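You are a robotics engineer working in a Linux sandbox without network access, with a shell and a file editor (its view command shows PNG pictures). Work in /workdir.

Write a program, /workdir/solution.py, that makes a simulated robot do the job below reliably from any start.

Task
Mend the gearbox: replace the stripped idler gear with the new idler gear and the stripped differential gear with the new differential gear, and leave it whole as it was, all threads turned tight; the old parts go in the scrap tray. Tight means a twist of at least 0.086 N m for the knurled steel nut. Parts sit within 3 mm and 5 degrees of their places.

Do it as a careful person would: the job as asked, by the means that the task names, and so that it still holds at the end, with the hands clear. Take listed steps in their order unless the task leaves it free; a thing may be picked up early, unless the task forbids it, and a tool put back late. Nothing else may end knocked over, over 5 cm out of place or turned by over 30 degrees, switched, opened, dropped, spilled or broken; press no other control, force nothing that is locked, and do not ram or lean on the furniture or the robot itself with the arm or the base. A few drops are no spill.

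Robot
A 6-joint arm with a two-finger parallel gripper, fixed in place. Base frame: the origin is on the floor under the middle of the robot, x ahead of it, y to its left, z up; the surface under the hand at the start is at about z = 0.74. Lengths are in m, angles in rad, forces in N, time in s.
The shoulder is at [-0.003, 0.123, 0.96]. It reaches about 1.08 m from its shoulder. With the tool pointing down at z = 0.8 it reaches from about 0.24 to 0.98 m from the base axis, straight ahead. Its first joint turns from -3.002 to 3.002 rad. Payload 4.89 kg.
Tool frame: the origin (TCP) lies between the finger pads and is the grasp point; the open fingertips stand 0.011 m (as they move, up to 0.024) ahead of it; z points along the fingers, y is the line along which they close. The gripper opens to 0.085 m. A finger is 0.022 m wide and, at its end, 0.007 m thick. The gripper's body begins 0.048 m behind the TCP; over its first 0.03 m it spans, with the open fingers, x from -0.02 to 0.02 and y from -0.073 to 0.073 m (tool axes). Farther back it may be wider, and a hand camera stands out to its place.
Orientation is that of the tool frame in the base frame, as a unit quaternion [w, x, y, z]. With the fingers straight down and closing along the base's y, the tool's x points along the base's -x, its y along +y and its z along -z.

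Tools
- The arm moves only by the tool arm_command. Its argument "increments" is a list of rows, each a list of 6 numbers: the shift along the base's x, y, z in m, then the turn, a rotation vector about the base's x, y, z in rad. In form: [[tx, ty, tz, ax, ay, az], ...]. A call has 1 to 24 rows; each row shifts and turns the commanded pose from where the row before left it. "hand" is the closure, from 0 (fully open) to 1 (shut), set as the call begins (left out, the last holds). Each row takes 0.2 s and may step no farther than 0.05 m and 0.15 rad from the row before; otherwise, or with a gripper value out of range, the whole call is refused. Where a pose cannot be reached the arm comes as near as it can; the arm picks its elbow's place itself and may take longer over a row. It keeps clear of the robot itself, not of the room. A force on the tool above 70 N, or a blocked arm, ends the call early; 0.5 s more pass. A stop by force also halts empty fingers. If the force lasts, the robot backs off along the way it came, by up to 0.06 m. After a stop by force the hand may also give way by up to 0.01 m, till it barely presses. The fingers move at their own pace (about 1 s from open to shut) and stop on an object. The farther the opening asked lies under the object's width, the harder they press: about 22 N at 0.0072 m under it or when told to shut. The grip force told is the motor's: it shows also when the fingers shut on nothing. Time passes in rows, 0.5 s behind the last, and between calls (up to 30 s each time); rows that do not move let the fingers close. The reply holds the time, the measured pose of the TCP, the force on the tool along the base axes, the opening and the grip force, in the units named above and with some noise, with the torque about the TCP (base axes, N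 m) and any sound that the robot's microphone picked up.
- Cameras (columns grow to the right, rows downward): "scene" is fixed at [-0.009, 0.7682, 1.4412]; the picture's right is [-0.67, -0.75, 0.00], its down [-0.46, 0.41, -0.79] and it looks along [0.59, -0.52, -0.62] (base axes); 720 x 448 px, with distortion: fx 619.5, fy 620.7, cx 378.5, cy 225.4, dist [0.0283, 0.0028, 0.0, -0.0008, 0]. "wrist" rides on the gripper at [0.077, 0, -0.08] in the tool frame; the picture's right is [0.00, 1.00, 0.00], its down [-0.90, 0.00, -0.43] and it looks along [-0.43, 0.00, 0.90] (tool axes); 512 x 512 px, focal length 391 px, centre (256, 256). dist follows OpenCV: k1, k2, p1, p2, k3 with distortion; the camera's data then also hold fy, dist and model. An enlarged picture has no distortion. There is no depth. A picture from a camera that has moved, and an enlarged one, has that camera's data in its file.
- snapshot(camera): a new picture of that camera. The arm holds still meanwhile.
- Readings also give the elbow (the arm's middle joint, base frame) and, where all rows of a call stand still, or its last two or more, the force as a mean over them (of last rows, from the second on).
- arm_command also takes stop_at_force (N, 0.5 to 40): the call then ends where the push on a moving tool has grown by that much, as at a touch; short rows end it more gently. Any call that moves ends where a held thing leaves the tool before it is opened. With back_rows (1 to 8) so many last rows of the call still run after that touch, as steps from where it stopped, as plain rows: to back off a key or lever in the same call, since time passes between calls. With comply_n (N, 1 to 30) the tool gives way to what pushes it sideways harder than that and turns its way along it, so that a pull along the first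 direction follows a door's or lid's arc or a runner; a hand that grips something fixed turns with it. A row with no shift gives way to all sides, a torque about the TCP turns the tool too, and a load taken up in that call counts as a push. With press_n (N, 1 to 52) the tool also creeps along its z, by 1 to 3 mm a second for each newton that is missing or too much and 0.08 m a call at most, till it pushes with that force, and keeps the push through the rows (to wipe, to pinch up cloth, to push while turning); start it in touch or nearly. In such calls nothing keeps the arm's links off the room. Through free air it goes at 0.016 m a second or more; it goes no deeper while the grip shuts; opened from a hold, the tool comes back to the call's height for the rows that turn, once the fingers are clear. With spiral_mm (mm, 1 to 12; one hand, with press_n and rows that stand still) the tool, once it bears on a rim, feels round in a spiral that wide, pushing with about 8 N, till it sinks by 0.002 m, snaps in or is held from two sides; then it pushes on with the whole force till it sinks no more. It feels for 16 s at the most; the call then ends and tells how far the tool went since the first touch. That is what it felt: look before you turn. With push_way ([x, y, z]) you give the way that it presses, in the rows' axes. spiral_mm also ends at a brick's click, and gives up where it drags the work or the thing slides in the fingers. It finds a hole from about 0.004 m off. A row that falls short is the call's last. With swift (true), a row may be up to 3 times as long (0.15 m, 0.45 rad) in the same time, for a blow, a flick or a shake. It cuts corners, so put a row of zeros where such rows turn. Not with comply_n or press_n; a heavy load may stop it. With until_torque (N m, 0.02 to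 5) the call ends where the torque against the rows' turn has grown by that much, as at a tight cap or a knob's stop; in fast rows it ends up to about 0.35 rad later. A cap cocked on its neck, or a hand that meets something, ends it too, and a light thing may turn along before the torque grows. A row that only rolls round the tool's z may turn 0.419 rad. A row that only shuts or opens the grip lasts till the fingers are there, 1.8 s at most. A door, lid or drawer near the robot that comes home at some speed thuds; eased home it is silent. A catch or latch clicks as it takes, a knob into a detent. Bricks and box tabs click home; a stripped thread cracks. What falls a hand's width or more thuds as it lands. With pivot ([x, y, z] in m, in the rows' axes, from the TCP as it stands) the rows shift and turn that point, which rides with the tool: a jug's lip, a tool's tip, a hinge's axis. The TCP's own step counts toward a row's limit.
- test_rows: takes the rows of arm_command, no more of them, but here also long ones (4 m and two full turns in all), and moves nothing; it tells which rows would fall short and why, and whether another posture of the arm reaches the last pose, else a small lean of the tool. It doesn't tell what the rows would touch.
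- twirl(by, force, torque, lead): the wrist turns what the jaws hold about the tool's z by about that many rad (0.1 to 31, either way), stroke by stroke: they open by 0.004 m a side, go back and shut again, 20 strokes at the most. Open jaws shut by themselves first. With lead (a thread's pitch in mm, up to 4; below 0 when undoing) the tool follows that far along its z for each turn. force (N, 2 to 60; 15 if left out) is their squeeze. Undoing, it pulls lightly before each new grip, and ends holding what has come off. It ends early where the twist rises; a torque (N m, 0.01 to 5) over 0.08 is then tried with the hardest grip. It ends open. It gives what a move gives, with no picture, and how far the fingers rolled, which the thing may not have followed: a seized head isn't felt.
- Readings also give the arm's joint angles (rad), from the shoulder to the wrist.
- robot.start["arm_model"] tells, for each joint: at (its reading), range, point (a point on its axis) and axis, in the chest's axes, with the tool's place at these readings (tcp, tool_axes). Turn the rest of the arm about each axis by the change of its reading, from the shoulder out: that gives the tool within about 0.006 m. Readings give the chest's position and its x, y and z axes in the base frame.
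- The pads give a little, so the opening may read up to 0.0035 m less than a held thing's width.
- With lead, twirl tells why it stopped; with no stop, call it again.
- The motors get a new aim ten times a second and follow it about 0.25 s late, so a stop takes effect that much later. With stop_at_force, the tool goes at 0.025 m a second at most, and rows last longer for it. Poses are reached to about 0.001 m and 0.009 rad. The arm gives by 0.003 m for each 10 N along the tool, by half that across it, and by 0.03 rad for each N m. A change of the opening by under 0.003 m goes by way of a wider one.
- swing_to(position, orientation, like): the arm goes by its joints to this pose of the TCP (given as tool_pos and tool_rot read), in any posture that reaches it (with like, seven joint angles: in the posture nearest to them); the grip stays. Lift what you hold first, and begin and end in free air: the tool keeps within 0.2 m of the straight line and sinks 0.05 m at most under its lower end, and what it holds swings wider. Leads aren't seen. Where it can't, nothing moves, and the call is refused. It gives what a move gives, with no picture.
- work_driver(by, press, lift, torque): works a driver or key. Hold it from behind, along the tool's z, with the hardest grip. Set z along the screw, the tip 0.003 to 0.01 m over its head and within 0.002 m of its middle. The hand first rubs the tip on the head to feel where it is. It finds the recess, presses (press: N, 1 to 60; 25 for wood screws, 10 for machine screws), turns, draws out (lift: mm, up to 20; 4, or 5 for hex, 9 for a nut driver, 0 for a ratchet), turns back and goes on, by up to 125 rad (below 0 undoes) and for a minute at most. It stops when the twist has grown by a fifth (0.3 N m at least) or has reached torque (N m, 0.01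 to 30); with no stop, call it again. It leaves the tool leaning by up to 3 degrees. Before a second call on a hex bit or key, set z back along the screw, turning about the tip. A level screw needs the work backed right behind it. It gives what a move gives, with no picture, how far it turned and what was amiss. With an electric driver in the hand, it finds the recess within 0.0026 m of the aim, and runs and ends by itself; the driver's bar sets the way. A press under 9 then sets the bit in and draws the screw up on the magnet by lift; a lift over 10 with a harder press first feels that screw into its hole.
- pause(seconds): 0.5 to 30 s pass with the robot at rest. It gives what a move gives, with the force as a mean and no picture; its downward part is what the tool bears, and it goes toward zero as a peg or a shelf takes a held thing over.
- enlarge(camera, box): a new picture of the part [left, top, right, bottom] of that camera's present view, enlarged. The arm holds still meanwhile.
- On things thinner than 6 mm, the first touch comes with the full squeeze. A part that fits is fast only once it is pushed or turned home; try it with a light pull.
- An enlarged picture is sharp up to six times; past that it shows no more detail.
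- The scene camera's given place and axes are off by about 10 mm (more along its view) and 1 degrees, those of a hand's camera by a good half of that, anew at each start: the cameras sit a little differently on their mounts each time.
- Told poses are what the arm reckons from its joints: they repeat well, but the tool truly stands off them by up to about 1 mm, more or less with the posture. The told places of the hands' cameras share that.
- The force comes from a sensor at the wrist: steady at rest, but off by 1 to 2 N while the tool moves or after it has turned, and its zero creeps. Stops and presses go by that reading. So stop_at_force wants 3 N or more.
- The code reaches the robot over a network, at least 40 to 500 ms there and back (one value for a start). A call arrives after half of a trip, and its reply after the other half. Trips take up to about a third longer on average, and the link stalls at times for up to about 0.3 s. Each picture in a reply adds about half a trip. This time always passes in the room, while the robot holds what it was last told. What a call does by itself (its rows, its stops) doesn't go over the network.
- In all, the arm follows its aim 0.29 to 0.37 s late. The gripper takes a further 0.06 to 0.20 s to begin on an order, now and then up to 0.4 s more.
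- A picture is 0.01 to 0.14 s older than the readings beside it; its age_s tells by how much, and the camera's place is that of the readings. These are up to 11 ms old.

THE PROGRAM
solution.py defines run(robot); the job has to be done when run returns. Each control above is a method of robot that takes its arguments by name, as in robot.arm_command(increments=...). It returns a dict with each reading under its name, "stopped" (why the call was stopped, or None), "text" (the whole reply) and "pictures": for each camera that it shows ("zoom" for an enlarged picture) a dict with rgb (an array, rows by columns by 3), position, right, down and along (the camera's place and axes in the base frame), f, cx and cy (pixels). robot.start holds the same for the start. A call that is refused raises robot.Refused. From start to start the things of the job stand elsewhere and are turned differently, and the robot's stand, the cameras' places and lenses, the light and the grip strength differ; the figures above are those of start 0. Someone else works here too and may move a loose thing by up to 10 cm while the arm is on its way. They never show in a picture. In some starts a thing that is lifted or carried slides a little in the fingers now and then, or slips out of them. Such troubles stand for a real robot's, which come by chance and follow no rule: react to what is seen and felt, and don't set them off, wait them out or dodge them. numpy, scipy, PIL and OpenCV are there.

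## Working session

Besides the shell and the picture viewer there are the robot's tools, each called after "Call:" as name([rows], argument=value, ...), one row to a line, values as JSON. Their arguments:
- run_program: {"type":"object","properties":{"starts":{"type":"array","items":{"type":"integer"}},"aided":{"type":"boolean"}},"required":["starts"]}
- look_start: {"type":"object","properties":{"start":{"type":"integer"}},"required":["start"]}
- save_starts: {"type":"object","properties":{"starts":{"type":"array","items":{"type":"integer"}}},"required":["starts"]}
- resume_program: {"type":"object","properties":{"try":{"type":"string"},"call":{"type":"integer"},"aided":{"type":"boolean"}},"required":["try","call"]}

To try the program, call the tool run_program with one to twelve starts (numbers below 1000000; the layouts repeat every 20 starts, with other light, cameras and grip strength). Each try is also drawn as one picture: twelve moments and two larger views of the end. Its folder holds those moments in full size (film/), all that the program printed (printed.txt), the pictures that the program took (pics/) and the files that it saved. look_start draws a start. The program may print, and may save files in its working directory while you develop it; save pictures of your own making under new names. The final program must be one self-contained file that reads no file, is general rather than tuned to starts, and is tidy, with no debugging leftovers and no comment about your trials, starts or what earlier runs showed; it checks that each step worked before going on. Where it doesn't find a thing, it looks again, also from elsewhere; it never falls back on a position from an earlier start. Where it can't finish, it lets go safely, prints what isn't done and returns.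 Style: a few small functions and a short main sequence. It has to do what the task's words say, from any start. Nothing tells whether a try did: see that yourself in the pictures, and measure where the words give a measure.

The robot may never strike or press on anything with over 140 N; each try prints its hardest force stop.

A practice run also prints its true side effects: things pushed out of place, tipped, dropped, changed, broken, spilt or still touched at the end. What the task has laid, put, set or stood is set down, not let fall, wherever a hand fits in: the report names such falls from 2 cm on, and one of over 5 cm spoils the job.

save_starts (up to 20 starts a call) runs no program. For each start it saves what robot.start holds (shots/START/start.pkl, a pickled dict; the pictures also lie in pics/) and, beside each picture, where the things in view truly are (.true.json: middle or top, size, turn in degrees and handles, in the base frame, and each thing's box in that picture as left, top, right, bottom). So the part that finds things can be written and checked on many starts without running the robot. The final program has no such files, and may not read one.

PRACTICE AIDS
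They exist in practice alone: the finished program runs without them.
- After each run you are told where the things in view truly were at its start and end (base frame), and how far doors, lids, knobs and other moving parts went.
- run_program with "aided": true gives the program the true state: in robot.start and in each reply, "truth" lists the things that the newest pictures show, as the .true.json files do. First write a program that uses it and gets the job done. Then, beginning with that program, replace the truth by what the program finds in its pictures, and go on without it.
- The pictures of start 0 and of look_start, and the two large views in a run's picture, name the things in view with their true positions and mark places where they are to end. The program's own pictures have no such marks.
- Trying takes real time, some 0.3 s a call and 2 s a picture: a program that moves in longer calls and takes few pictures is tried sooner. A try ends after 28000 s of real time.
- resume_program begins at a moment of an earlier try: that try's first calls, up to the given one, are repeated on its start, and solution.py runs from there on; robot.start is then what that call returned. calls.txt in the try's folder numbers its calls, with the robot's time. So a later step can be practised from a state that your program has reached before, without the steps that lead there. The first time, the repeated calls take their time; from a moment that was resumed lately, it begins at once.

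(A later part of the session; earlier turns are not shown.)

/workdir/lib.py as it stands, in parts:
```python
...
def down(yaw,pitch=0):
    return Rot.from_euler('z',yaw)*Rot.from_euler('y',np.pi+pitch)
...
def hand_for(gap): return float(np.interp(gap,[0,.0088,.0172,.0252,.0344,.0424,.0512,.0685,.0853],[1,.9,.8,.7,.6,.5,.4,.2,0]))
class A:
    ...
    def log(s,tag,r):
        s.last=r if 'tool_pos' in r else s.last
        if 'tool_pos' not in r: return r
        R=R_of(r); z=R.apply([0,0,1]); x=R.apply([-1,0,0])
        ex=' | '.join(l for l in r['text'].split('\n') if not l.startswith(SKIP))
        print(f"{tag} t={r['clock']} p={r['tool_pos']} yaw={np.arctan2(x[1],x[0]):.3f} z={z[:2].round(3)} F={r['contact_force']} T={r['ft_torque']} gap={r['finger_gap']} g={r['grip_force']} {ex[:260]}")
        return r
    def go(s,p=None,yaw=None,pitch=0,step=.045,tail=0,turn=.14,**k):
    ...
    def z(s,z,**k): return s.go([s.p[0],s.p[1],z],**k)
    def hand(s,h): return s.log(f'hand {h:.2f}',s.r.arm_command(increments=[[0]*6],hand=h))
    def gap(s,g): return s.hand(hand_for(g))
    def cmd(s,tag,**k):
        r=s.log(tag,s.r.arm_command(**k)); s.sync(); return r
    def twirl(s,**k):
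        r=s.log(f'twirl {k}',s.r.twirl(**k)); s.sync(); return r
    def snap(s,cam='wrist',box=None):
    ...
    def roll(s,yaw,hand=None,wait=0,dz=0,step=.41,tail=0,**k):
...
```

```bash
cd /workdir; cat > e1.py <<'E'
O=np.array([.5428,.3202,0]); H=np.pi/2
def G(u,v,z): return O+np.array([v,u,z])
SC=[290,215,420,330]; IN=[136,230,376,470]
def take(a,x,y,z,yaw,gap):
    a.go([x,y,.865],yaw,hand=hand_for(gap)); a.z(z+.04); a.snap('wrist',[136,160,376,400])
    a.z(z+.015); a.z(z,step=.004,stop_at_force=5); a.hand(1); a.z(.865); a.snap('wrist',IN)
def insert(a,u,v,z0,seat,yaw,spiral=3,press=8):
    print('INSERT',u,v,seat)
    a.go(G(u,v,.865),yaw); a.z(z0)
    r=a.z(seat-.004,step=.002,stop_at_force=4)
    if r['tool_pos'][2]>seat+.0015:
        a.snap('wrist',IN)
        r=a.cmd('spiral',increments=[[0]*6]*5,press_n=press,spiral_mm=spiral); print(r['text'][-300:].split('chest axes')[-1])
    a.snap('wrist',IN)
def screw(a,lo,hi,n,grip):
    for i in range(n):
        r=a.roll(lo,hand=grip,wait=2,until_torque=.08,tail=0)
        if r['stopped']:
            a.snap('wrist',IN)
            if i>1: break
        a.roll(hi,hand=hand_for(.025),wait=2,dz=-(hi-lo)/2/np.pi*.0007)
    a.log('pause',a.r.pause(seconds=.5))
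    a.gap(.025); a.snap('wrist',IN)
    a.roll(min(hi,lo+1),wait=0); a.hand(1)
    r=a.roll(a.yaw-.5,step=.025,until_torque=.16,tail=0)
    a.log('pause',a.r.pause(seconds=.5)); a.snap('wrist',IN)
    a.gap(.025)
def run(robot):
    a=A(robot); a.go(G(0,0,.865),0)
    take(a,.467,.349,.749+.003+.0243,H,.04)
    insert(a,.015,.0015,.81,.7905,H); a.gap(.035); a.z(.865)
    take(a,.347,.22,.74+.016+.0245,H,.03)
    insert(a,-.024,.003,.825,.804,H,4); a.gap(.03); a.z(.865)
    take(a,.6125,.099,.7754,H,.06)
    insert(a,.013,.001,.85,.7894,H); a.gap(.06); a.z(.865); a.snap()
    take(a,.541,.180,.7757,0,.03)
    insert(a,-.066,0,.825,.8125,2.9,2,5); screw(a,-2.3,2.9,10,hand_for(.013)); a.z(.865); a.snap()
    take(a,.591,.181,.7757,0,.03)
    insert(a,.066,0.001,.825,.8125,H+.8,2,5); screw(a,H-.8,H+.8,32,1); a.z(.865); a.snap()
    take(a,.502,.1005,.7707,H,.07)
    insert(a,.038,0,.845,.8164,H); a.gap(.07); a.z(.865); a.snap()
    take(a,.491,.181,.7757,0,.03)
    insert(a,.038,0,.85,.8365,2.9,2,5); screw(a,-2.3,2.9,10,1); a.z(.865); a.snap()
E
cat lib.py e1.py > solution.py
```

```text
(no output)
```

Call:
resume_program(try="runs/006_start0", call=216, aided=true)

```text
start 0: the program ran to its end; ended at 910 s after 201 calls; force stops 0; side effects: none; picture: runs/008_start0/film.png
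truly, at the start (base frame, m): idler gear middle [0.468, 0.348, 0.756], turned -77.0 degrees; differential gear middle [0.347, 0.22, 0.754], turned -14.0 degrees; gearbox cover middle [0.544, 0.319, 0.772], turned -90.0 degrees; spur gear middle [0.544, 0.357, 0.8], turned -90.0 degrees; knurled steel nut middle [0.544, 0.385, 0.787], turned -90.0 degrees; knurled steel nut middle [0.544, 0.253, 0.787], turned -90.0 degrees; knurled steel nut middle [0.544, 0.357, 0.811], turned -90.0 degrees; stripped differential gear middle [0.544, 0.295, 0.777], turned -90.0 degrees; scrap top [0.604, 0.531, 0.753], turned -90.0 degrees; gearbox case middle [0.544, 0.321, 0.782], turned -90.0 degrees; gearbox board middle [0.569, 0.316, 0.747], turned -90.0 degrees; scrap tray middle [0.604, 0.531, 0.76], turned -90.0 degrees
truly, at the end (base frame, m): differential gear middle [0.544, 0.296, 0.777], turned -21.0 degrees; gearbox cover middle [0.543, 0.32, 0.772], turned -90.0 degrees; spur gear middle [0.543, 0.357, 0.8], turned -90.0 degrees; knurled steel nut middle [0.544, 0.386, 0.787], turned -89.0 degrees; knurled steel nut middle [0.543, 0.254, 0.79], turned -114.0 degrees; knurled steel nut middle [0.544, 0.358, 0.814], turned 168.0 degrees; stripped idler gear middle [0.602, 0.503, 0.76], turned -90.0 degrees; stripped differential gear middle [0.602, 0.55, 0.767], turned -90.0 degrees; scrap top [0.603, 0.532, 0.753], turned -90.0 degrees; gearbox case middle [0.543, 0.322, 0.782], turned -90.0 degrees; gearbox board middle [0.568, 0.317, 0.747], turned -90.0 degrees; scrap tray middle [0.603, 0.532, 0.76], turned -90.0 degrees; gearbox leaflet middle [0.844, 0.314, 0.873], turned -81.0 degrees
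ilt 0
      differential gear [0.543, 0.296, 0.777] yaw -21.0 tilt 0
      spur gear [0.543, 0.357, 0.8] yaw -90.0 tilt 2
      knurled steel nut [0.544, 0.386, 0.787] yaw -89.0 tilt 0
      knurled steel nut [0.543, 0.358, 0.815] yaw -148.0 tilt 0
roll t=878.0 p=[0.5438, 0.358, 0.8351] yaw=2.913 z=[ 0.001 -0.006] F=[0.1, -0.4, 0.1] T=[0.06, 0.02, -0.02] gap=0.0256 g=0.0 
roll t=882.7 p=[0.5443, 0.3569, 0.8346] yaw=-0.309 z=[-0.002  0.   ] F=[4.1, 2.8, -4.0] T=[-0.51, 0.55, 0.07] gap=0.0172 g=21.6 stopped in row 11: the torque grew by the amount asked; the commanded pose is now the measured one
      idler gear [0.543, 0.334, 0.77] yaw -78.0 tilt 0
      knurled steel nut [0.543, 0.358, 0.815] yaw 29.0 tilt 0
roll t=886.5 p=[0.5448, 0.3572, 0.8338] yaw=2.919 z=[-0.    -0.002] F=[0.4, 0.5, -0.1] T=[-0.05, 0.06, 0.0] gap=0.0256 g=0.1 
roll t=891.3 p=[0.5439, 0.3573, 0.8334] yaw=-0.483 z=[-0.006  0.001] F=[4.1, 3.7, -3.4] T=[-0.46, 0.68, 0.09] gap=0.0176 g=21.9 stopped in row 12: the torque grew by the amount asked; the commanded pose is now the measured one
      differential gear [0.544, 0.296, 0.777] yaw -21.0 tilt 0
      knurled steel nut [0.544, 0.358, 0.814] yaw -164.0 tilt 0
pause t=893.2 p=[0.5439, 0.3573, 0.8334] yaw=-0.466 z=[-0.006  0.001] F=[3.7, 3.2, -2.7] T=[-0.49, 0.66, 0.09] gap=0.0176 g=21.4 mean force: [4.51, 3.14, -3.14]
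hand 0.70 t=895.5 p=[0.5439, 0.3573, 0.8334] yaw=-0.466 z=[-0.006  0.001] F=[4.6, 3.4, -3.3] T=[-0.49, 0.68, 0.09] gap=0.0256 g=0.1 mean force: [4.52, 3.39, -3.43]
      spur gear [0.543, 0.357, 0.8] yaw -90.0 tilt 3
roll t=897.5 p=[0.5439, 0.3574, 0.8334] yaw=-1.277 z=[-0.001  0.006] F=[5.8, 4.4, -4.7] T=[-0.64, 0.89, 0.08] gap=0.0256 g=0.0 
hand 1.00 t=899.2 p=[0.544, 0.3575, 0.8335] yaw=-1.280 z=[-0.001  0.006] F=[6.4, 4.6, -4.7] T=[-0.64, 0.87, 0.09] gap=0.0181 g=22.7 mean force: [6.19, 4.33, -4.49]
roll t=904.3 p=[0.5441, 0.3575, 0.8334] yaw=-1.779 z=[0.003 0.005] F=[1.0, 0.1, -0.4] T=[-0.05, 0.09, 0.03] gap=0.0181 g=21.6 
pause t=905.6 p=[0.5441, 0.3575, 0.8334] yaw=-1.779 z=[0.003 0.005] F=[0.8, 0.0, 0.4] T=[-0.06, 0.17, 0.04] gap=0.0181 g=21.4 mean force: [1.0, 0.19, -0.13]
      knurled steel nut [0.544, 0.358, 0.814] yaw 168.0 tilt 0
hand 0.70 t=908.4 p=[0.5441, 0.3575, 0.8334] yaw=-1.779 z=[0.003 0.005] F=[0.8, 0.2, -0.6] T=[-0.02, 0.1, 0.02] gap=0.0252 g=0.0 mean force: [0.72, 0.27, -0.49]
go t=909.7 p=[0.5441, 0.3573, 0.8635] yaw=-1.779 z=[0.005 0.007] F=[0.8, 0.9, -0.8] T=[-0.13, 0.1, 0.02] gap=0.0252 g=0.0
```

```bash
cd /workdir; cat runs/008_start0/printed.txt | sed 's/stopped in row \([0-9]*\): \(.\{25\}\).*/STOP \1 \2/; s/mean force.*//; s/ z=\[[^]]*\]//' | cut -c1-260 | awk '/^go/ && !/STOP/ {next} /^ +(gearbox case|stripped)/ {next} {print}' | head -150
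```

```text
      idler gear [0.467, 0.349, 0.756] yaw -77.0 tilt 0
      differential gear [0.347, 0.22, 0.754] yaw -14.0 tilt 0
      spur gear [0.502, 0.1, 0.754] yaw -90.0 tilt 0
      knurled steel nut [0.592, 0.181, 0.755] yaw 153.0 tilt 0
      knurled steel nut [0.541, 0.18, 0.755] yaw -65.0 tilt 0
      knurled steel nut [0.492, 0.181, 0.755] yaw -67.0 tilt 0
hand 1.00 t=514.2 p=[0.4675, 0.3486, 0.7761] yaw=1.565 F=[0.3, 0.2, 0.4] T=[-0.01, 0.06, -0.01] gap=0.0269 g=21.8 
      idler gear [0.467, 0.35, 0.845] yaw -77.0 tilt 0
INSERT 0.015 0.0015 0.7905
go t=521.3 p=[0.5447, 0.3341, 0.8028] yaw=1.565 F=[-0.4, 0.2, -0.1] T=[-0.03, 0.05, 0.0] gap=0.0269 g=21.6 STOP 6 the force on the tool cha
      idler gear [0.544, 0.335, 0.783] yaw -77.0 tilt 0
spiral t=525.2 p=[0.5438, 0.3336, 0.7897] yaw=1.568 F=[0.0, 0.0, 1.0] T=[0.05, 0.01, 0.01] gap=0.0269 g=21.8 
: [[1.0, 0.0, 0.0], [0.0, 1.0, 0.0], [0.0, 0.0, 1.0]]
STOP 5 it sank and bears again, 
      idler gear [0.543, 0.335, 0.77] yaw -77.0 tilt 0
hand 0.59 t=527.4 p=[0.5438, 0.3337, 0.7898] yaw=1.568 F=[-0.1, -0.2, -0.1] T=[0.02, 0.0, 0.0] gap=0.0353 g=0.1 
hand 1.00 t=537.7 p=[0.3472, 0.2204, 0.7799] yaw=1.568 F=[0.2, 0.1, -0.1] T=[-0.02, 0.05, 0.0] gap=0.0137 g=22.3 
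      differential gear [0.347, 0.221, 0.839] yaw -15.0 tilt 0
INSERT -0.024 0.003 0.804
go t=545.3 p=[0.5464, 0.2961, 0.8174] yaw=1.568 F=[0.1, -0.1, 0.0] T=[-0.01, 0.03, 0.01] gap=0.0137 g=22.0 STOP 7 the force on the tool cha
      differential gear [0.546, 0.296, 0.791] yaw -15.0 tilt 0
spiral t=551.2 p=[0.5439, 0.2964, 0.8027] yaw=1.568 F=[0.5, 0.0, 0.5] T=[0.03, 0.01, 0.0] gap=0.0132 g=22.0 
: [[1.0, 0.0, 0.0], [0.0, 1.0, 0.0], [0.0, 0.0, 1.0]]
STOP 5 it sank and bears again, 
      differential gear [0.543, 0.296, 0.777] yaw -20.0 tilt 0
hand 0.65 t=553.5 p=[0.5438, 0.2964, 0.8027] yaw=1.568 F=[0.4, -0.5, -0.4] T=[0.06, 0.05, 0.01] gap=0.0304 g=0.0 
      differential gear [0.543, 0.297, 0.777] yaw -20.0 tilt 0
      gearbox cover [0.613, 0.087, 0.758] yaw -90.0 tilt 0
hand 1.00 t=564.8 p=[0.6123, 0.0993, 0.7754] yaw=1.569 F=[0.3, 0.2, -0.2] T=[-0.02, 0.06, -0.01] gap=0.0399 g=22.1 
      gearbox cover [0.612, 0.087, 0.847] yaw -90.0 tilt 0
INSERT 0.013 0.001 0.7894
go t=579.0 p=[0.5433, 0.3333, 0.7894] yaw=1.571 F=[-0.4, -0.3, -0.4] T=[0.05, -0.06, 0.01] gap=0.0399 g=21.7 STOP 9 the force on the tool cha
      gearbox cover [0.543, 0.321, 0.772] yaw -90.0 tilt 0
hand 0.30 t=581.2 p=[0.5433, 0.3333, 0.7894] yaw=1.571 F=[-0.7, -0.2, -0.4] T=[0.02, -0.09, -0.01] gap=0.0605 g=0.0 
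hand 1.00 t=593.5 p=[0.5408, 0.1793, 0.7756] yaw=0.004 F=[-0.2, 0.0, -0.5] T=[0.02, -0.04, 0.0] gap=0.0181 g=21.9 
      knurled steel nut [0.542, 0.18, 0.844] yaw -65.0 tilt 0
INSERT -0.066 0 0.8125
go t=604.9 p=[0.544, 0.253, 0.8118] yaw=2.895 F=[1.5, 0.4, -2.8] T=[0.05, -0.01, 0.01] gap=0.0181 g=22.1 STOP 9 the force on the tool cha
      gearbox cover [0.543, 0.32, 0.772] yaw -90.0 tilt 0
      knurled steel nut [0.543, 0.254, 0.791] yaw 99.0 tilt 0
roll t=609.9 p=[0.5432, 0.2533, 0.8115] yaw=-0.834 F=[4.2, 4.2, -4.9] T=[-0.6, 0.78, 0.06] gap=0.0181 g=13.4 STOP 12 the torque grew by the am
      idler gear [0.543, 0.334, 0.77] yaw -77.0 tilt 0
      knurled steel nut [0.543, 0.254, 0.791] yaw -114.0 tilt 0
roll t=614.4 p=[0.5432, 0.2535, 0.8109] yaw=2.913 F=[0.3, 0.1, 0.0] T=[-0.04, 0.07, -0.03] gap=0.0252 g=0.2 
roll t=618.7 p=[0.5437, 0.2531, 0.8107] yaw=0.283 F=[3.4, 2.4, -2.5] T=[-0.44, 0.39, 0.07] gap=0.0176 g=12.1 STOP 10 the torque grew by the am
      knurled steel nut [0.543, 0.254, 0.79] yaw 95.0 tilt 0
roll t=622.2 p=[0.5438, 0.2532, 0.8099] yaw=2.919 F=[0.0, -0.3, 0.0] T=[0.04, -0.04, 0.01] gap=0.0248 g=0.0 
roll t=626.6 p=[0.5433, 0.2533, 0.8095] yaw=-0.206 F=[3.9, 2.9, -3.0] T=[-0.46, 0.69, 0.06] gap=0.0176 g=12.4 STOP 11 the torque grew by the am
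      knurled steel nut [0.543, 0.254, 0.79] yaw -84.0 tilt 0
pause t=628.5 p=[0.5433, 0.2533, 0.8095] yaw=-0.196 F=[4.4, 3.3, -3.2] T=[-0.49, 0.67, 0.07] gap=0.0176 g=12.7 
hand 0.70 t=630.6 p=[0.5433, 0.2533, 0.8095] yaw=-0.196 F=[4.4, 3.0, -3.2] T=[-0.42, 0.63, 0.07] gap=0.0248 g=0.0 
roll t=632.9 p=[0.5434, 0.2533, 0.8095] yaw=-1.287 F=[6.2, 4.5, -4.6] T=[-0.66, 0.95, 0.09] gap=0.0248 g=0.0 
hand 1.00 t=634.5 p=[0.5435, 0.2534, 0.8097] yaw=-1.287 F=[7.5, 5.0, -4.6] T=[-0.68, 0.93, 0.1] gap=0.0176 g=21.6 
roll t=639.6 p=[0.5437, 0.2534, 0.8096] yaw=-1.783 F=[0.8, 0.8, -0.3] T=[-0.05, 0.1, 0.03] gap=0.0176 g=21.6 
pause t=641.0 p=[0.5437, 0.2534, 0.8096] yaw=-1.783 F=[0.2, 0.4, 0.6] T=[-0.03, 0.1, 0.03] gap=0.0176 g=22.3 
      knurled steel nut [0.543, 0.254, 0.79] yaw -114.0 tilt 0
hand 0.70 t=643.7 p=[0.5437, 0.2534, 0.8096] yaw=-1.783 F=[0.3, 0.8, -0.2] T=[-0.09, 0.05, 0.02] gap=0.0256 g=0.0 
hand 1.00 t=656.4 p=[0.5916, 0.1804, 0.7743] yaw=0.010 F=[0.1, 0.0, -0.1] T=[0.0, 0.02, 0.01] gap=0.0181 g=21.9 
      knurled steel nut [0.591, 0.181, 0.844] yaw 153.0 tilt 0
INSERT 0.066 0.001 0.8125
go t=666.7 p=[0.5442, 0.3852, 0.8153] yaw=2.381 F=[0.2, -1.3, -0.7] T=[-0.15, -0.1, -0.01] gap=0.0181 g=21.5 STOP 7 the force on the tool cha
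      knurled steel nut [0.543, 0.387, 0.797] yaw -72.0 tilt 0
spiral t=671.0 p=[0.5441, 0.3851, 0.8104] yaw=2.379 F=[0.2, 0.2, 0.7] T=[-0.03, 0.0, -0.01] gap=0.0181 g=22.2 
: [[1.0, 0.0, 0.0], [0.0, 1.0, 0.0], [0.0, 0.0, 1.0]]
STOP 5 it sank and bears again, 
      knurled steel nut [0.543, 0.386, 0.791] yaw -71.0 tilt 0
roll t=674.1 p=[0.5436, 0.3851, 0.8102] yaw=0.769 F=[-0.2, 3.6, -3.1] T=[-0.18, 0.29, 0.05] gap=0.0181 g=21.5 
roll t=676.9 p=[0.544, 0.385, 0.8104] yaw=2.368 F=[0.1, -0.3, 0.1] T=[0.04, 0.02, 0.01] gap=0.0252 g=0.0 
roll t=679.6 p=[0.5437, 0.3852, 0.8104] yaw=0.771 F=[0.1, 3.7, -1.3] T=[-0.23, 0.27, 0.04] gap=0.0181 g=21.4 
roll t=682.0 p=[0.5439, 0.3853, 0.8098] yaw=2.373 F=[0.0, 0.1, 0.1] T=[-0.01, 0.02, 0.02] gap=0.0252 g=0.1 
roll t=684.7 p=[0.544, 0.3856, 0.8096] yaw=0.775 F=[1.4, 2.6, -1.4] T=[-0.32, 0.25, 0.05] gap=0.0181 g=21.7 
roll t=687.1 p=[0.5441, 0.3856, 0.8097] yaw=2.368 F=[-0.1, 0.1, 0.1] T=[-0.01, -0.02, -0.01] gap=0.0252 g=0.0 
roll t=689.8 p=[0.5439, 0.3855, 0.8095] yaw=0.771 F=[2.0, 1.2, -1.3] T=[-0.21, 0.37, 0.02] gap=0.0181 g=21.8 
roll t=692.6 p=[0.5441, 0.3855, 0.8096] yaw=2.375 F=[-0.2, -0.3, 0.2] T=[0.03, -0.01, -0.02] gap=0.0252 g=0.0 
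roll t=695.3 p=[0.5437, 0.3853, 0.8095] yaw=0.777 F=[1.6, 2.1, -2.1] T=[-0.22, 0.29, 0.04] gap=0.0181 g=21.7 
roll t=697.7 p=[0.544, 0.3853, 0.8096] yaw=2.375 F=[0.3, -0.1, -0.7] T=[0.01, 0.02, 0.01] gap=0.0252 g=0.1 
roll t=700.2 p=[0.5439, 0.3855, 0.8095] yaw=0.771 F=[1.7, 1.8, -0.4] T=[-0.26, 0.35, 0.03] gap=0.0181 g=22.0 
roll t=702.7 p=[0.5439, 0.3855, 0.8096] yaw=2.368 F=[-0.5, 0.1, 0.7] T=[-0.02, -0.08, 0.0] gap=0.0248 g=0.1 
roll t=705.3 p=[0.544, 0.3855, 0.8094] yaw=0.771 F=[2.4, 1.6, -2.1] T=[-0.2, 0.35, 0.02] gap=0.0176 g=21.5 
roll t=708.0 p=[0.5437, 0.3854, 0.809] yaw=2.373 F=[-0.1, 0.2, -0.5] T=[-0.01, -0.01, -0.01] gap=0.026 g=0.0 
roll t=710.8 p=[0.5438, 0.3854, 0.8089] yaw=0.769 F=[2.0, 2.7, -1.6] T=[-0.25, 0.27, 0.05] gap=0.0176 g=21.8 
roll t=713.5 p=[0.5445, 0.3849, 0.8087] yaw=2.368 F=[0.1, 0.4, 0.1] T=[-0.07, 0.02, 0.0] gap=0.026 g=0.0 
roll t=716.0 p=[0.5437, 0.3851, 0.8088] yaw=0.771 F=[1.4, 1.6, -1.4] T=[-0.13, 0.33, 0.05] gap=0.0176 g=21.6 
roll t=718.5 p=[0.5439, 0.3851, 0.809] yaw=2.370 F=[0.3, -0.5, -0.2] T=[0.07, 0.03, 0.0] gap=0.0256 g=0.1 
roll t=721.1 p=[0.5439, 0.3853, 0.8089] yaw=0.778 F=[2.8, 1.9, -1.3] T=[-0.2, 0.35, 0.05] gap=0.0172 g=21.5 
roll t=723.6 p=[0.5438, 0.3853, 0.8081] yaw=2.368 F=[0.2, -0.1, 0.1] T=[0.02, 0.06, 0.0] gap=0.0256 g=0.0 
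roll t=726.3 p=[0.5438, 0.3853, 0.808] yaw=0.773 F=[2.0, 0.9, -1.6] T=[-0.19, 0.3, 0.03] gap=0.0172 g=22.5 
roll t=728.9 p=[0.5441, 0.3852, 0.8081] yaw=2.371 F=[0.0, 0.1, -0.5] T=[-0.01, -0.01, 0.0] gap=0.0256 g=0.1 
roll t=731.3 p=[0.5438, 0.3852, 0.8081] yaw=0.773 F=[0.9, 0.6, -0.2] T=[-0.18, 0.32, 0.05] gap=0.0176 g=21.4 
roll t=733.8 p=[0.5439, 0.3853, 0.8082] yaw=2.368 F=[0.2, 0.0, 0.0] T=[0.0, 0.02, 0.02] gap=0.0256 g=0.0 
roll t=736.4 p=[0.5439, 0.3853, 0.8081] yaw=0.771 F=[1.3, 1.9, -1.6] T=[-0.28, 0.18, 0.03] gap=0.0176 g=22.0 
roll t=738.9 p=[0.544, 0.3854, 0.8082] yaw=2.373 F=[-0.4, 0.3, 0.2] T=[-0.02, -0.06, -0.01] gap=0.0256 g=0.0 
roll t=741.6 p=[0.544, 0.3853, 0.808] yaw=0.771 F=[1.3, 1.6, -1.1] T=[-0.26, 0.24, 0.03] gap=0.0176 g=21.3 
roll t=744.3 p=[0.544, 0.3855, 0.8074] yaw=2.373 F=[0.2, -0.1, 0.2] T=[-0.01, 0.02, 0.01] gap=0.026 g=0.3 
roll t=747.0 p=[0.5439, 0.3854, 0.8072] yaw=0.775 F=[2.8, 1.8, -1.6] T=[-0.25, 0.35, 0.03] gap=0.0176 g=21.8 
roll t=749.8 p=[0.544, 0.3855, 0.8074] yaw=2.373 F=[0.0, 0.4, -0.2] T=[-0.09, 0.01, -0.01] gap=0.026 g=0.0 
roll t=753.0 p=[0.544, 0.3855, 0.8072] yaw=0.775 F=[2.1, 1.2, -1.2] T=[-0.2, 0.31, 0.05] gap=0.0176 g=21.4 
roll t=755.4 p=[0.544, 0.3856, 0.8073] yaw=2.373 F=[0.0, -0.3, 0.2] T=[0.02, 0.0, 0.02] gap=0.0248 g=0.1 
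roll t=758.0 p=[0.544, 0.3856, 0.8072] yaw=0.769 F=[1.8, 1.7, -1.1] T=[-0.26, 0.36, 0.02] gap=0.0181 g=21.8 
roll t=760.6 p=[0.5435, 0.385, 0.8074] yaw=2.368 F=[0.5, 0.6, 0.0] T=[-0.06, 0.07, 0.0] gap=0.0248 g=0.1 
roll t=763.2 p=[0.5437, 0.3853, 0.8074] yaw=0.773 F=[-0.2, 3.0, 0.0] T=[-0.13, 0.35, 0.03] gap=0.0181 g=21.9 
roll t=766.2 p=[0.5438, 0.3854, 0.8069] yaw=2.366 F=[-0.2, 0.1, 0.0] T=[-0.01, -0.02, -0.02] gap=0.0248 g=0.1 
roll t=768.8 p=[0.5438, 0.3853, 0.8066] yaw=0.775 F=[2.3, 1.2, -2.1] T=[-0.16, 0.38, 0.04] gap=0.0181 g=21.3 
roll t=771.3 p=[0.5441, 0.3853, 0.8068] yaw=2.368 F=[0.3, -0.2, -0.1] T=[0.03, 0.03, 0.0] gap=0.0252 g=0.1 
roll t=774.0 p=[0.5438, 0.3852, 0.8065] yaw=0.773 F=[1.7, 1.5, -1.3] T=[-0.17, 0.35, 0.05] gap=0.0181 g=21.8 
roll t=776.6 p=[0.5439, 0.3853, 0.8066] yaw=2.373 F=[-0.1, -0.1, 0.3] T=[0.01, 0.0, 0.0] gap=0.0252 g=0.0 
roll t=779.0 p=[0.5439, 0.3854, 0.8064] yaw=0.771 F=[1.9, 1.7, -1.3] T=[-0.28, 0.4, 0.04] gap=0.0181 g=22.1 
roll t=781.5 p=[0.544, 0.3855, 0.8065] yaw=2.366 F=[0.2, 0.2, -0.4] T=[-0.01, 0.04, 0.01] gap=0.0252 g=0.1 
roll t=784.2 p=[0.544, 0.3854, 0.8064] yaw=0.771 F=[2.3, 1.6, -1.4] T=[-0.25, 0.27, 0.04] gap=0.0181 g=21.9 
roll t=786.7 p=[0.5441, 0.3855, 0.8065] yaw=2.368 F=[-0.3, 0.2, 0.3] T=[-0.03, -0.07, -0.01] gap=0.0252 g=0.1 
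roll t=789.5 p=[0.544, 0.3854, 0.8064] yaw=0.775 F=[2.8, 1.8, -1.5] T=[-0.28, 0.38, 0.06] gap=0.0181 g=21.9 
roll t=792.0 p=[0.5442, 0.3854, 0.8056] yaw=2.368 F=[0.2, 0.1, 0.0] T=[-0.01, 0.06, 0.01] gap=0.0252 g=0.0 
roll t=794.6 p=[0.5441, 0.3853, 0.806] yaw=1.274 F=[1.5, 0.9, -1.4] T=[-0.13, 0.26, -0.07] gap=0.0181 g=22.3 STOP 6 the torque grew by the am
      idler gear [0.543, 0.335, 0.77] yaw -78.0 tilt 0
      differential gear [0.544, 0.296, 0.777] yaw -20.0 tilt 0
      knurled steel nut [0.543, 0.386, 0.787] yaw -81.0 tilt 0
pause t=796.5 p=[0.5441, 0.3853, 0.806] yaw=1.287 F=[1.2, 0.9, -1.0] T=[-0.12, 0.23, 0.03] gap=0.0181 g=21.7 
hand 0.70 t=798.2 p=[0.5441, 0.3853, 0.806] yaw=1.287 F=[1.2, 0.9, -0.5] T=[-0.13, 0.19, 0.02] gap=0.0252 g=0.1 
      knurled steel nut [0.543, 0.386, 0.787] yaw -80.0 tilt 0
roll t=800.2 p=[0.5442, 0.3853, 0.806] yaw=1.786 F=[0.5, 0.2, -0.3] T=[-0.03, 0.09, -0.01] gap=0.0252 g=0.0 
hand 1.00 t=801.8 p=[0.5441, 0.3853, 0.806] yaw=1.786 F=[1.0, 0.5, -0.5] T=[-0.07, 0.12, 0.0] gap=0.0181 g=22.1 
roll t=809.3 p=[0.5442, 0.3853, 0.806] yaw=1.293 F=[0.5, 0.4, -0.2] T=[-0.03, 0.13, 0.1] gap=0.0176 g=21.3 
pause t=810.7 p=[0.5442, 0.3853, 0.806] yaw=1.291 F=[0.7, 1.3, -0.2] T=[-0.12, 0.09, 0.07] gap=0.0176 g=21.9 
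      knurled steel nut [0.543, 0.386, 0.787] yaw -89.0 tilt 0
hand 0.70 t=812.8 p=[0.5442, 0.3853, 0.806] yaw=1.291 F=[0.3, 0.7, -0.5] T=[-0.13, 0.05, 0.0] gap=0.0256 g=0.0 
hand 1.00 t=824.9 p=[0.5022, 0.1003, 0.77] yaw=1.588 F=[0.4, 0.4, -0.4] T=[-0.05, 0.07, 0.0] gap=0.0531 g=21.4 
      spur gear [0.501, 0.1, 0.848] yaw -90.0 tilt 0
INSERT 0.038 0 0.8164
go t=837.0 p=[0.5434, 0.3579, 0.8162] yaw=1.588 F=[0.9, 0.7, 0.4] T=[0.03, -0.06, 0.01] gap=0.0531 g=21.8 STOP 17 the force on the tool cha
      spur gear [0.543, 0.358, 0.8] yaw -90.0 tilt 0
hand 0.18 t=839.3 p=[0.5434, 0.3579, 0.8162] yaw=1.588 F=[-0.1, 0.1, -0.2] T=[0.0, -0.03, 0.0] gap=0.0703 g=0.1 
      spur gear [0.543, 0.358, 0.8] yaw -90.0 tilt 3
hand 1.00 t=851.6 p=[0.4912, 0.1803, 0.7756] yaw=0.020 F=[0.1, 0.2, 0.1] T=[-0.04, 0.0, -0.01] gap=0.0176 g=21.9 
      spur gear [0.543, 0.358, 0.8] yaw -90.0 tilt 2
      knurled steel nut [0.492, 0.181, 0.844] yaw -68.0 tilt 0
INSERT 0.038 0 0.8365
go t=862.6 p=[0.5445, 0.3568, 0.841] yaw=2.917 F=[0.1, -0.4, -0.8] T=[0.08, -0.06, -0.01] gap=0.0176 g=21.4 STOP 8 the force on the tool cha
      knurled steel nut [0.543, 0.358, 0.82] yaw 98.0 tilt 1
spiral t=868.5 p=[0.5443, 0.3568, 0.8362] yaw=2.919 F=[-0.5, -0.4, 1.8] T=[0.01, 0.01, 0.0] gap=0.0176 g=22.3 
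: [[1.0, 0.0, 0.0], [0.0, 1.0, 0.0], [0.0, 0.0, 1.0]]
STOP 5 it sank and bears again, 
      gearbox cover [0.542, 0.32, 0.772] yaw -90.0 tilt 0
      spur gear [0.542, 0.357, 0.8] yaw -90.0 tilt 2
      knurled steel nut [0.543, 0.385, 0.787] yaw -89.0 tilt 0
      knurled steel nut [0.543, 0.253, 0.79] yaw -114.0 tilt 0
      knurled steel nut [0.543, 0.357, 0.815] yaw 95.0 tilt 0
roll t=873.5 p=[0.5439, 0.3579, 0.8356] yaw=-1.323 F=[5.5, 4.3, -5.6] T=[-0.58, 0.89, 0.08] gap=0.0176 g=22.2 STOP 14 the torque grew by the am
      idler gear [0.544, 0.334, 0.77] yaw -78.0 tilt 0
      differential gear [0.543, 0.296, 0.777] yaw -21.0 tilt 0
      spur gear [0.543, 0.357, 0.8] yaw -90.0 tilt 2
```

```bash
cd /workdir; cat > e1.py <<'E'
O=np.array([.544,.319,0]); H=np.pi/2
def G(u,v,z): return O+np.array([v,u,z])
def nut(a):
    r=a.r.snapshot(camera='wrist')
    return [(t['yaw']) for t in r['truth'] if 'nut' in t['name'] and abs(t['centre'][1]-.253)<.01]
def tz(a,n=4):
    return np.mean([a.r.pause(seconds=.5)['ft_torque'][2] for i in range(n)])
def step(a,d,tag,n=3):
    k=max(1,int(abs(d)/.05))
    r=a.r.arm_command(increments=[[0,0,0,0,0,d/k]]*k); a.yaw+=d; a.R=down(a.yaw); a.last=r
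    print(tag,f"yaw={np.degrees(a.yaw):.1f} T={r['ft_torque'][2]} mean={tz(a,n):.3f} gap={r['finger_gap']} g={r['grip_force']} nut={nut(a)}")
def run(robot):
    a=A(robot); a.go(G(-.066,0,.865),0,hand=hand_for(.03)); a.z(.82); a.z(.8068,step=.004,stop_at_force=5)
    print('zero',tz(a)); a.hand(1); print('zero',tz(a))
    for i in range(6): step(a,.06,'loosen',2)
    step(a,.4,'loosen'); step(a,-.3,'tighten')
    for i in range(12): step(a,-.06,'tighten',2)
    for i in range(3): step(a,-.3,'slip')
    a.gap(.026); print('open',tz(a),nut(a))
    a.roll(0)
    r=a.twirl(by=1,force=60,torque=.2,lead=.7); print(nut(a))
    r=a.twirl(by=1,force=60,torque=.1,lead=.7); print(nut(a))
    a.go(G(-.066,0,.8068),0); a.hand(1); a.roll(1.5); print(nut(a))
    r=a.twirl(by=3,force=60,torque=.12,lead=.7); print(nut(a))
    a.go(G(-.066,0,.8068),0); a.hand(1); a.roll(1.5); print(nut(a))
    a.roll(-1.5); print('fast',nut(a))
    a.gap(.026); a.z(.865)
E
cat lib.py e1.py > solution.py
```

```text
(no output)
```

Call:
run_program(starts=[0], aided=true)

```text
start 0: the program ran to its end; ended at 205 s after 134 calls; force stops 0; side effects: none; picture: runs/009_start0/film.png
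truly, at the start (base frame, m): idler gear middle [0.468, 0.348, 0.756], turned -77.0 degrees; differential gear middle [0.347, 0.22, 0.754], turned -14.0 degrees; gearbox cover middle [0.544, 0.319, 0.772], turned -90.0 degrees; spur gear middle [0.544, 0.357, 0.8], turned -90.0 degrees; knurled steel nut middle [0.544, 0.385, 0.787], turned -90.0 degrees; knurled steel nut middle [0.544, 0.253, 0.787], turned -90.0 degrees; knurled steel nut middle [0.544, 0.357, 0.811], turned -90.0 degrees; stripped differential gear middle [0.544, 0.295, 0.777], turned -90.0 degrees; scrap top [0.604, 0.531, 0.753], turned -90.0 degrees; gearbox case middle [0.544, 0.321, 0.782], turned -90.0 degrees; gearbox board middle [0.569, 0.316, 0.747], turned -90.0 degrees; scrap tray middle [0.604, 0.531, 0.76], turned -90.0 degrees
truly, at the end (base frame, m): idler gear middle [0.468, 0.348, 0.756], turned -77.0 degrees; differential gear middle [0.347, 0.22, 0.754], turned -14.0 degrees; gearbox cover middle [0.544, 0.319, 0.772], turned -90.0 degrees; spur gear middle [0.544, 0.357, 0.8], turned -90.0 degrees; knurled steel nut middle [0.544, 0.385, 0.787], turned -90.0 degrees; knurled steel nut middle [0.544, 0.253, 0.787], turned -120.0 degrees; knurled steel nut middle [0.544, 0.357, 0.811], turned -90.0 degrees; stripped differential gear middle [0.544, 0.295, 0.777], turned -90.0 degrees; scrap top [0.604, 0.531, 0.753], turned -90.0 degrees; gearbox case middle [0.544, 0.321, 0.782], turned -90.0 degrees; gearbox board middle [0.569, 0.316, 0.747], turned -90.0 degrees; gearbox leaflet middle [0.844, 0.314, 0.873], turned -81.0 degrees; scrap tray middle [0.604, 0.531, 0.76], turned -90.0 degrees
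69 t=137.2 p=[0.5442, 0.2528, 0.8069] yaw=-1.159 z=[ 0.002 -0.001] F=[1.9, 1.3, -2.2] T=[-0.18, 0.29, 0.01] gap=0.0256 g=0.0 mean force: [1.87, 1.3, -2.29]
open 0.022500000000000003 [-117.0]
roll t=144.8 p=[0.5442, 0.2528, 0.8069] yaw=0.000 z=[ 0.002 -0.002] F=[0.0, -0.3, -0.6] T=[0.04, -0.02, 0.01] gap=0.026 g=0.1 
twirl {'by': 1, 'force': 60, 'torque': 0.2, 'lead': 0.7} t=152.7 p=[0.5443, 0.2526, 0.8069] yaw=-0.999 z=[-0.    -0.004] F=[1.4, 0.9, -2.2] T=[-0.15, 0.21, 0.02] gap=0.0279 g=0.0 mean force: [1.61, 1.02, -2.12] | fingers rolled: 0.995 | strokes: 1
[-118.0]
twirl {'by': 1, 'force': 60, 'torque': 0.1, 'lead': 0.7} t=167.8 p=[0.5443, 0.2526, 0.807] yaw=-1.287 z=[-0.001 -0.004] F=[2.5, 1.6, -2.5] T=[-0.24, 0.39, 0.01] gap=0.0279 g=0.1 mean force: [2.57, 1.54, -2.69] | fingers rolled: 0.262 | strokes: 2 | stopped: the twist at the wrist rose to the torque asked for
[-118.0]
go t=171.4 p=[0.5443, 0.2526, 0.8071] yaw=-0.002 z=[ 0.002 -0.002] F=[0.0, -0.1, -0.9] T=[0.0, 0.0, 0.0] gap=0.0279 g=0.1 
hand 1.00 t=173.1 p=[0.5443, 0.2527, 0.8071] yaw=-0.002 z=[ 0.002 -0.004] F=[-0.1, 0.2, -1.1] T=[0.0, 0.0, -0.01] gap=0.0181 g=22.0 mean force: [-0.06, 0.12, -0.61]
roll t=174.9 p=[0.5442, 0.2529, 0.8072] yaw=1.500 z=[-0.001 -0.001] F=[-2.8, -2.1, 1.1] T=[0.33, -0.37, -0.06] gap=0.0176 g=22.1 
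[-51.0]
twirl {'by': 3, 'force': 60, 'torque': 0.12, 'lead': 0.7} t=191.5 p=[0.5441, 0.2523, 0.8073] yaw=1.021 z=[ 0.001 -0.002] F=[-1.6, -1.5, 0.8] T=[0.23, -0.25, -0.02] gap=0.0279 g=0.1 mean force: [-1.91, -1.41, 0.59] | fingers rolled: 0.733 | strokes: 2 | stopped: the twist at the wrist rose to the torque asked for
[-108.0]
go t=194.8 p=[0.5441, 0.2536, 0.8065] yaw=0.000 z=[ 0.004 -0.002] F=[0.0, -0.3, -0.7] T=[0.04, -0.03, -0.01] gap=0.0279 g=0.0 
hand 1.00 t=196.5 p=[0.544, 0.2529, 0.8068] yaw=0.000 z=[ 0.004 -0.004] F=[0.6, -2.4, -0.5] T=[-0.12, 0.02, -0.02] gap=0.0176 g=21.8 mean force: [0.2, -1.66, -0.28]
roll t=198.4 p=[0.5442, 0.2528, 0.8069] yaw=1.503 z=[-0.002 -0.004] F=[-0.4, -4.2, 1.1] T=[0.3, -0.43, -0.05] gap=0.0176 g=21.3 
[-22.0]
roll t=201.6 p=[0.5441, 0.253, 0.8067] yaw=-1.496 z=[ 0.    -0.003] F=[2.9, 1.9, -3.0] T=[-0.29, 0.41, 0.15] gap=0.0181 g=21.5 
fast [-120.0]
hand 0.69 t=203.9 p=[0.5441, 0.253, 0.8068] yaw=-1.499 z=[ 0.001 -0.001] F=[2.7, 1.5, -3.0] T=[-0.23, 0.4, 0.03] gap=0.026 g=0.1 mean force: [2.66, 1.56, -2.99]
go t=205.3 p=[0.5434, 0.2528, 0.8645] yaw=-1.499 z=[ 0.001 -0.001] F=[2.7, 1.5, -2.9] T=[-0.22, 0.42, 0.02] gap=0.026 g=0.0
```

```bash
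cd /workdir; cat runs/009_start0/printed.txt | cut -c1-420
```

```text
go t=2.1 p=[0.5442, 0.2529, 0.8649] yaw=-0.000 z=[-0.004 -0.004] F=[-0.7, 0.0, 0.3] T=[-0.01, -0.08, 0.0] gap=0.0304 g=0.2 
go t=3.6 p=[0.5449, 0.2531, 0.8198] yaw=0.000 z=[ 0.    -0.004] F=[-0.3, 0.3, 0.4] T=[-0.07, -0.04, 0.01] gap=0.0304 g=0.1 
go t=5.5 p=[0.5448, 0.2531, 0.8071] yaw=0.000 z=[ 0.    -0.004] F=[0.0, -0.4, -0.2] T=[0.04, -0.02, -0.01] gap=0.0304 g=0.1 
zero -0.01
hand 1.00 t=12.7 p=[0.5447, 0.2526, 0.8071] yaw=0.000 z=[ 0.    -0.004] F=[-0.7, -2.6, 0.4] T=[0.01, 0.01, -0.01] gap=0.0181 g=22.0 mean force: [-0.11, -1.76, 0.27]
zero -0.01
loosen yaw=3.4 T=-0.05 mean=-0.015 gap=0.0181 g=22.1 nut=[-87.0]
loosen yaw=6.9 T=-0.07 mean=-0.010 gap=0.0181 g=21.7 nut=[-84.0]
loosen yaw=10.3 T=-0.05 mean=-0.020 gap=0.0181 g=22.0 nut=[-80.0]
loosen yaw=13.8 T=-0.04 mean=-0.005 gap=0.0181 g=21.5 nut=[-77.0]
loosen yaw=17.2 T=-0.03 mean=-0.015 gap=0.0181 g=21.9 nut=[-73.0]
loosen yaw=20.6 T=-0.02 mean=0.005 gap=0.0181 g=21.8 nut=[-70.0]
loosen yaw=43.5 T=-0.04 mean=-0.010 gap=0.0181 g=21.7 nut=[-47.0]
tighten yaw=26.4 T=-0.01 mean=0.003 gap=0.0181 g=21.5 nut=[-64.0]
tighten yaw=22.9 T=0.01 mean=-0.020 gap=0.0181 g=21.9 nut=[-68.0]
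tighten yaw=19.5 T=0.0 mean=-0.010 gap=0.0181 g=21.5 nut=[-71.0]
tighten yaw=16.0 T=0.01 mean=-0.005 gap=0.0181 g=22.3 nut=[-75.0]
tighten yaw=12.6 T=0.01 mean=-0.010 gap=0.0181 g=22.1 nut=[-78.0]
tighten yaw=9.2 T=0.04 mean=0.000 gap=0.0181 g=22.0 nut=[-81.0]
tighten yaw=5.7 T=0.05 mean=0.005 gap=0.0181 g=21.7 nut=[-85.0]
tighten yaw=2.3 T=0.04 mean=-0.005 gap=0.0181 g=21.7 nut=[-88.0]
tighten yaw=-1.1 T=0.05 mean=-0.005 gap=0.0181 g=22.1 nut=[-91.0]
tighten yaw=-4.6 T=0.09 mean=0.015 gap=0.0181 g=22.1 nut=[-95.0]
tighten yaw=-8.0 T=0.08 mean=0.015 gap=0.0181 g=22.2 nut=[-98.0]
tighten yaw=-11.5 T=0.06 mean=0.000 gap=0.0181 g=21.9 nut=[-98.0]
tighten yaw=-14.9 T=0.05 mean=-0.015 gap=0.0181 g=21.6 nut=[-98.0]
slip yaw=-32.1 T=0.12 mean=0.030 gap=0.0176 g=21.8 nut=[-105.0]
slip yaw=-49.3 T=0.17 mean=0.063 gap=0.0176 g=21.8 nut=[-117.0]
slip yaw=-66.5 T=0.04 mean=0.000 gap=0.0176 g=21.8 nut=[-117.0]
hand 0.69 t=137.2 p=[0.5442, 0.2528, 0.8069] yaw=-1.159 z=[ 0.002 -0.001] F=[1.9, 1.3, -2.2] T=[-0.18, 0.29, 0.01] gap=0.0256 g=0.0 mean force: [1.87, 1.3, -2.29]
open 0.022500000000000003 [-117.0]
roll t=144.8 p=[0.5442, 0.2528, 0.8069] yaw=0.000 z=[ 0.002 -0.002] F=[0.0, -0.3, -0.6] T=[0.04, -0.02, 0.01] gap=0.026 g=0.1 
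twirl {'by': 1, 'force': 60, 'torque': 0.2, 'lead': 0.7} t=152.7 p=[0.5443, 0.2526, 0.8069] yaw=-0.999 z=[-0.    -0.004] F=[1.4, 0.9, -2.2] T=[-0.15, 0.21, 0.02] gap=0.0279 g=0.0 mean force: [1.61, 1.02, -2.12] | fingers rolled: 0.995 | strokes: 1
[-118.0]
twirl {'by': 1, 'force': 60, 'torque': 0.1, 'lead': 0.7} t=167.8 p=[0.5443, 0.2526, 0.807] yaw=-1.287 z=[-0.001 -0.004] F=[2.5, 1.6, -2.5] T=[-0.24, 0.39, 0.01] gap=0.0279 g=0.1 mean force: [2.57, 1.54, -2.69] | fingers rolled: 0.262 | strokes: 2 | stopped: the twist at the wrist rose to the torque asked for
[-118.0]
go t=171.4 p=[0.5443, 0.2526, 0.8071] yaw=-0.002 z=[ 0.002 -0.002] F=[0.0, -0.1, -0.9] T=[0.0, 0.0, 0.0] gap=0.0279 g=0.1 
hand 1.00 t=173.1 p=[0.5443, 0.2527, 0.8071] yaw=-0.002 z=[ 0.002 -0.004] F=[-0.1, 0.2, -1.1] T=[0.0, 0.0, -0.01] gap=0.0181 g=22.0 mean force: [-0.06, 0.12, -0.61]
roll t=174.9 p=[0.5442, 0.2529, 0.8072] yaw=1.500 z=[-0.001 -0.001] F=[-2.8, -2.1, 1.1] T=[0.33, -0.37, -0.06] gap=0.0176 g=22.1 
[-51.0]
twirl {'by': 3, 'force': 60, 'torque': 0.12, 'lead': 0.7} t=191.5 p=[0.5441, 0.2523, 0.8073] yaw=1.021 z=[ 0.001 -0.002] F=[-1.6, -1.5, 0.8] T=[0.23, -0.25, -0.02] gap=0.0279 g=0.1 mean force: [-1.91, -1.41, 0.59] | fingers rolled: 0.733 | strokes: 2 | stopped: the twist at the wrist rose to the torque asked for
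[-108.0]
go t=194.8 p=[0.5441, 0.2536, 0.8065] yaw=0.000 z=[ 0.004 -0.002] F=[0.0, -0.3, -0.7] T=[0.04, -0.03, -0.01] gap=0.0279 g=0.0 
hand 1.00 t=196.5 p=[0.544, 0.2529, 0.8068] yaw=0.000 z=[ 0.004 -0.004] F=[0.6, -2.4, -0.5] T=[-0.12, 0.02, -0.02] gap=0.0176 g=21.8 mean force: [0.2, -1.66, -0.28]
roll t=198.4 p=[0.5442, 0.2528, 0.8069] yaw=1.503 z=[-0.002 -0.004] F=[-0.4, -4.2, 1.1] T=[0.3, -0.43, -0.05] gap=0.0176 g=21.3 
[-22.0]
roll t=201.6 p=[0.5441, 0.253, 0.8067] yaw=-1.496 z=[ 0.    -0.003] F=[2.9, 1.9, -3.0] T=[-0.29, 0.41, 0.15] gap=0.0181 g=21.5 
fast [-120.0]
hand 0.69 t=203.9 p=[0.5441, 0.253, 0.8068] yaw=-1.499 z=[ 0.001 -0.001] F=[2.7, 1.5, -3.0] T=[-0.23, 0.4, 0.03] gap=0.026 g=0.1 mean force: [2.66, 1.56, -2.99]
go t=205.3 p=[0.5434, 0.2528, 0.8645] yaw=-1.499 z=[ 0.001 -0.001] F=[2.7, 1.5, -2.9] T=[-0.22, 0.42, 0.02] gap=0.026 g=0.0 
```

```bash
cd /workdir; cat > dev.py <<'E'
import numpy as np, cv2, json, glob
from scipy.spatial.transform import Rotation as Rot
from scipy.optimize import least_squares
np.set_printoptions(precision=4,suppress=True,linewidth=200)
def load(path):
    d=json.load(open(path[:-4]+'.json')); d={k:(np.array(v) if isinstance(v,list) else v) for k,v in d.items()}
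    d['rgb']=cv2.imread(path)[...,::-1].copy(); return d
def campose(p,c):
    R=Rot.from_matrix(np.c_[p['right'],p['down'],p['along']]).as_matrix()
    return R@Rot.from_rotvec(c[3:]).as_matrix(), p['position']+R@c[:3]
def proj(p,c,P):
    R,t=campose(p,c); q=(np.asarray(P)-t)@R
    return q[...,:2]/q[...,2:]*p['f']+[p['cx'],p['cy']]
def ortho(p,c,centre,half,res):
    gx,gy=np.meshgrid(np.arange(-half[0],half[0],res),np.arange(-half[1],half[1],res),indexing='ij')
    P=np.stack([gx,gy,0*gx],-1)+centre
    uv=(proj(p,c,P)-.5).astype(np.float32)
    return cv2.remap(p['rgb'],uv[...,0],uv[...,1],cv2.INTER_CUBIC)
E
python3 - <<'E'
from dev import *
fs=['runs/002_start0/pics/'+x for x in('007_wrist.png','009_zoom.png','016_zoom.png')]+['runs/006_start0/pics/'+x for x in('002_wrist.png','005_wrist.png','007_wrist.png')]
O=np.array([.544,.319,0])
pts=np.array([[0,-.024,.791],[0,-.066,.793],[0,.038,.817]]+[[.016*np.sin(a),.038+.016*np.cos(a),.803] for a in np.arange(6)*np.pi/3])+O
# crude: dark blob / hole centroids near predictions, by local ortho patches
def spot(p,c,P,r,R=.009):
    res=.0002; im=ortho(p,c,P,(R+r,R+r),res).astype(np.float32)
    g=cv2.GaussianBlur(np.log(im+8),(0,0),1.5)
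    gx=cv2.Sobel(g,5,1,0); gy=cv2.Sobel(g,5,0,1)
    n=int(r/res)+4; y,x=np.mgrid[-n:n+1,-n:n+1]; rr=np.hypot(x,y)+1e-6; k=np.exp(-((rr-r/res)/1.2)**2)
    s=sum(cv2.filter2D(gx[...,i],-1,(k*x/rr).astype('f'))+cv2.filter2D(gy[...,i],-1,(k*y/rr).astype('f')) for i in (0,))
    i,j=np.unravel_index(s.argmax(),s.shape)
    return P+[i*res-R-r,j*res-R-r,0]
c=np.zeros(6); ps=[load(f) for f in fs]
for it,R in enumerate((.008,.003,.002)):
    obs=[]
    for p in ps:
        for k,P in enumerate(pts):
            if k in(1,2) or (it==0 and k>0): continue
            Q=spot(p,c,P,.003 if k==0 else .0035,R); obs.append((p,k,proj(p,c,Q)))
    f=lambda x: np.r_[np.concatenate([(proj(p,x[:6],pts[k]+np.r_[x[6:8],0])-uv)*391/p['f'] for p,k,uv in obs]),x[:3]/.01,x[3:6]/.02,x[6:8]/.002]
    s=least_squares(f,np.r_[c,0,0],loss='cauchy',f_scale=.7,x_scale=.001); c=s.x[:6]; print(s.x,np.median(abs(s.fun)))
np.save('c0.npy',c)
ims=[ortho(p,c,O+[0,0,z],(.055,.1),.00025) for p,z in ((ps[2],.758),(ps[2],.781),(ps[2],.803),(ps[1],.758),(ps[1],.781),(ps[1],.803))]
for im in ims:
    for k in range(-100,100,10): cv2.line(im,(400+4*k,0),(400+4*k,8),(255,255,0)); cv2.line(im,(0,220+4*k),(8,220+4*k),(255,255,0))
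    cv2.drawMarker(im,(400,220),(0,255,0))
cv2.imwrite('v/a.jpg',np.hstack([np.vstack(ims[:3]),np.vstack(ims[3:])])[...,::-1])
E
```

```text
[-0.0044 -0.001  -0.0034 -0.0014 -0.0017  0.0016  0.0003 -0.0002] 0.11302944542050727
[-0.0014 -0.0005 -0.0001  0.0011 -0.0165 -0.0005  0.0004 -0.0027] 0.28682444788295125
[-0.0018 -0.0004 -0.0005  0.0014 -0.0149 -0.0011  0.0004 -0.0027] 0.3134501176570742
```

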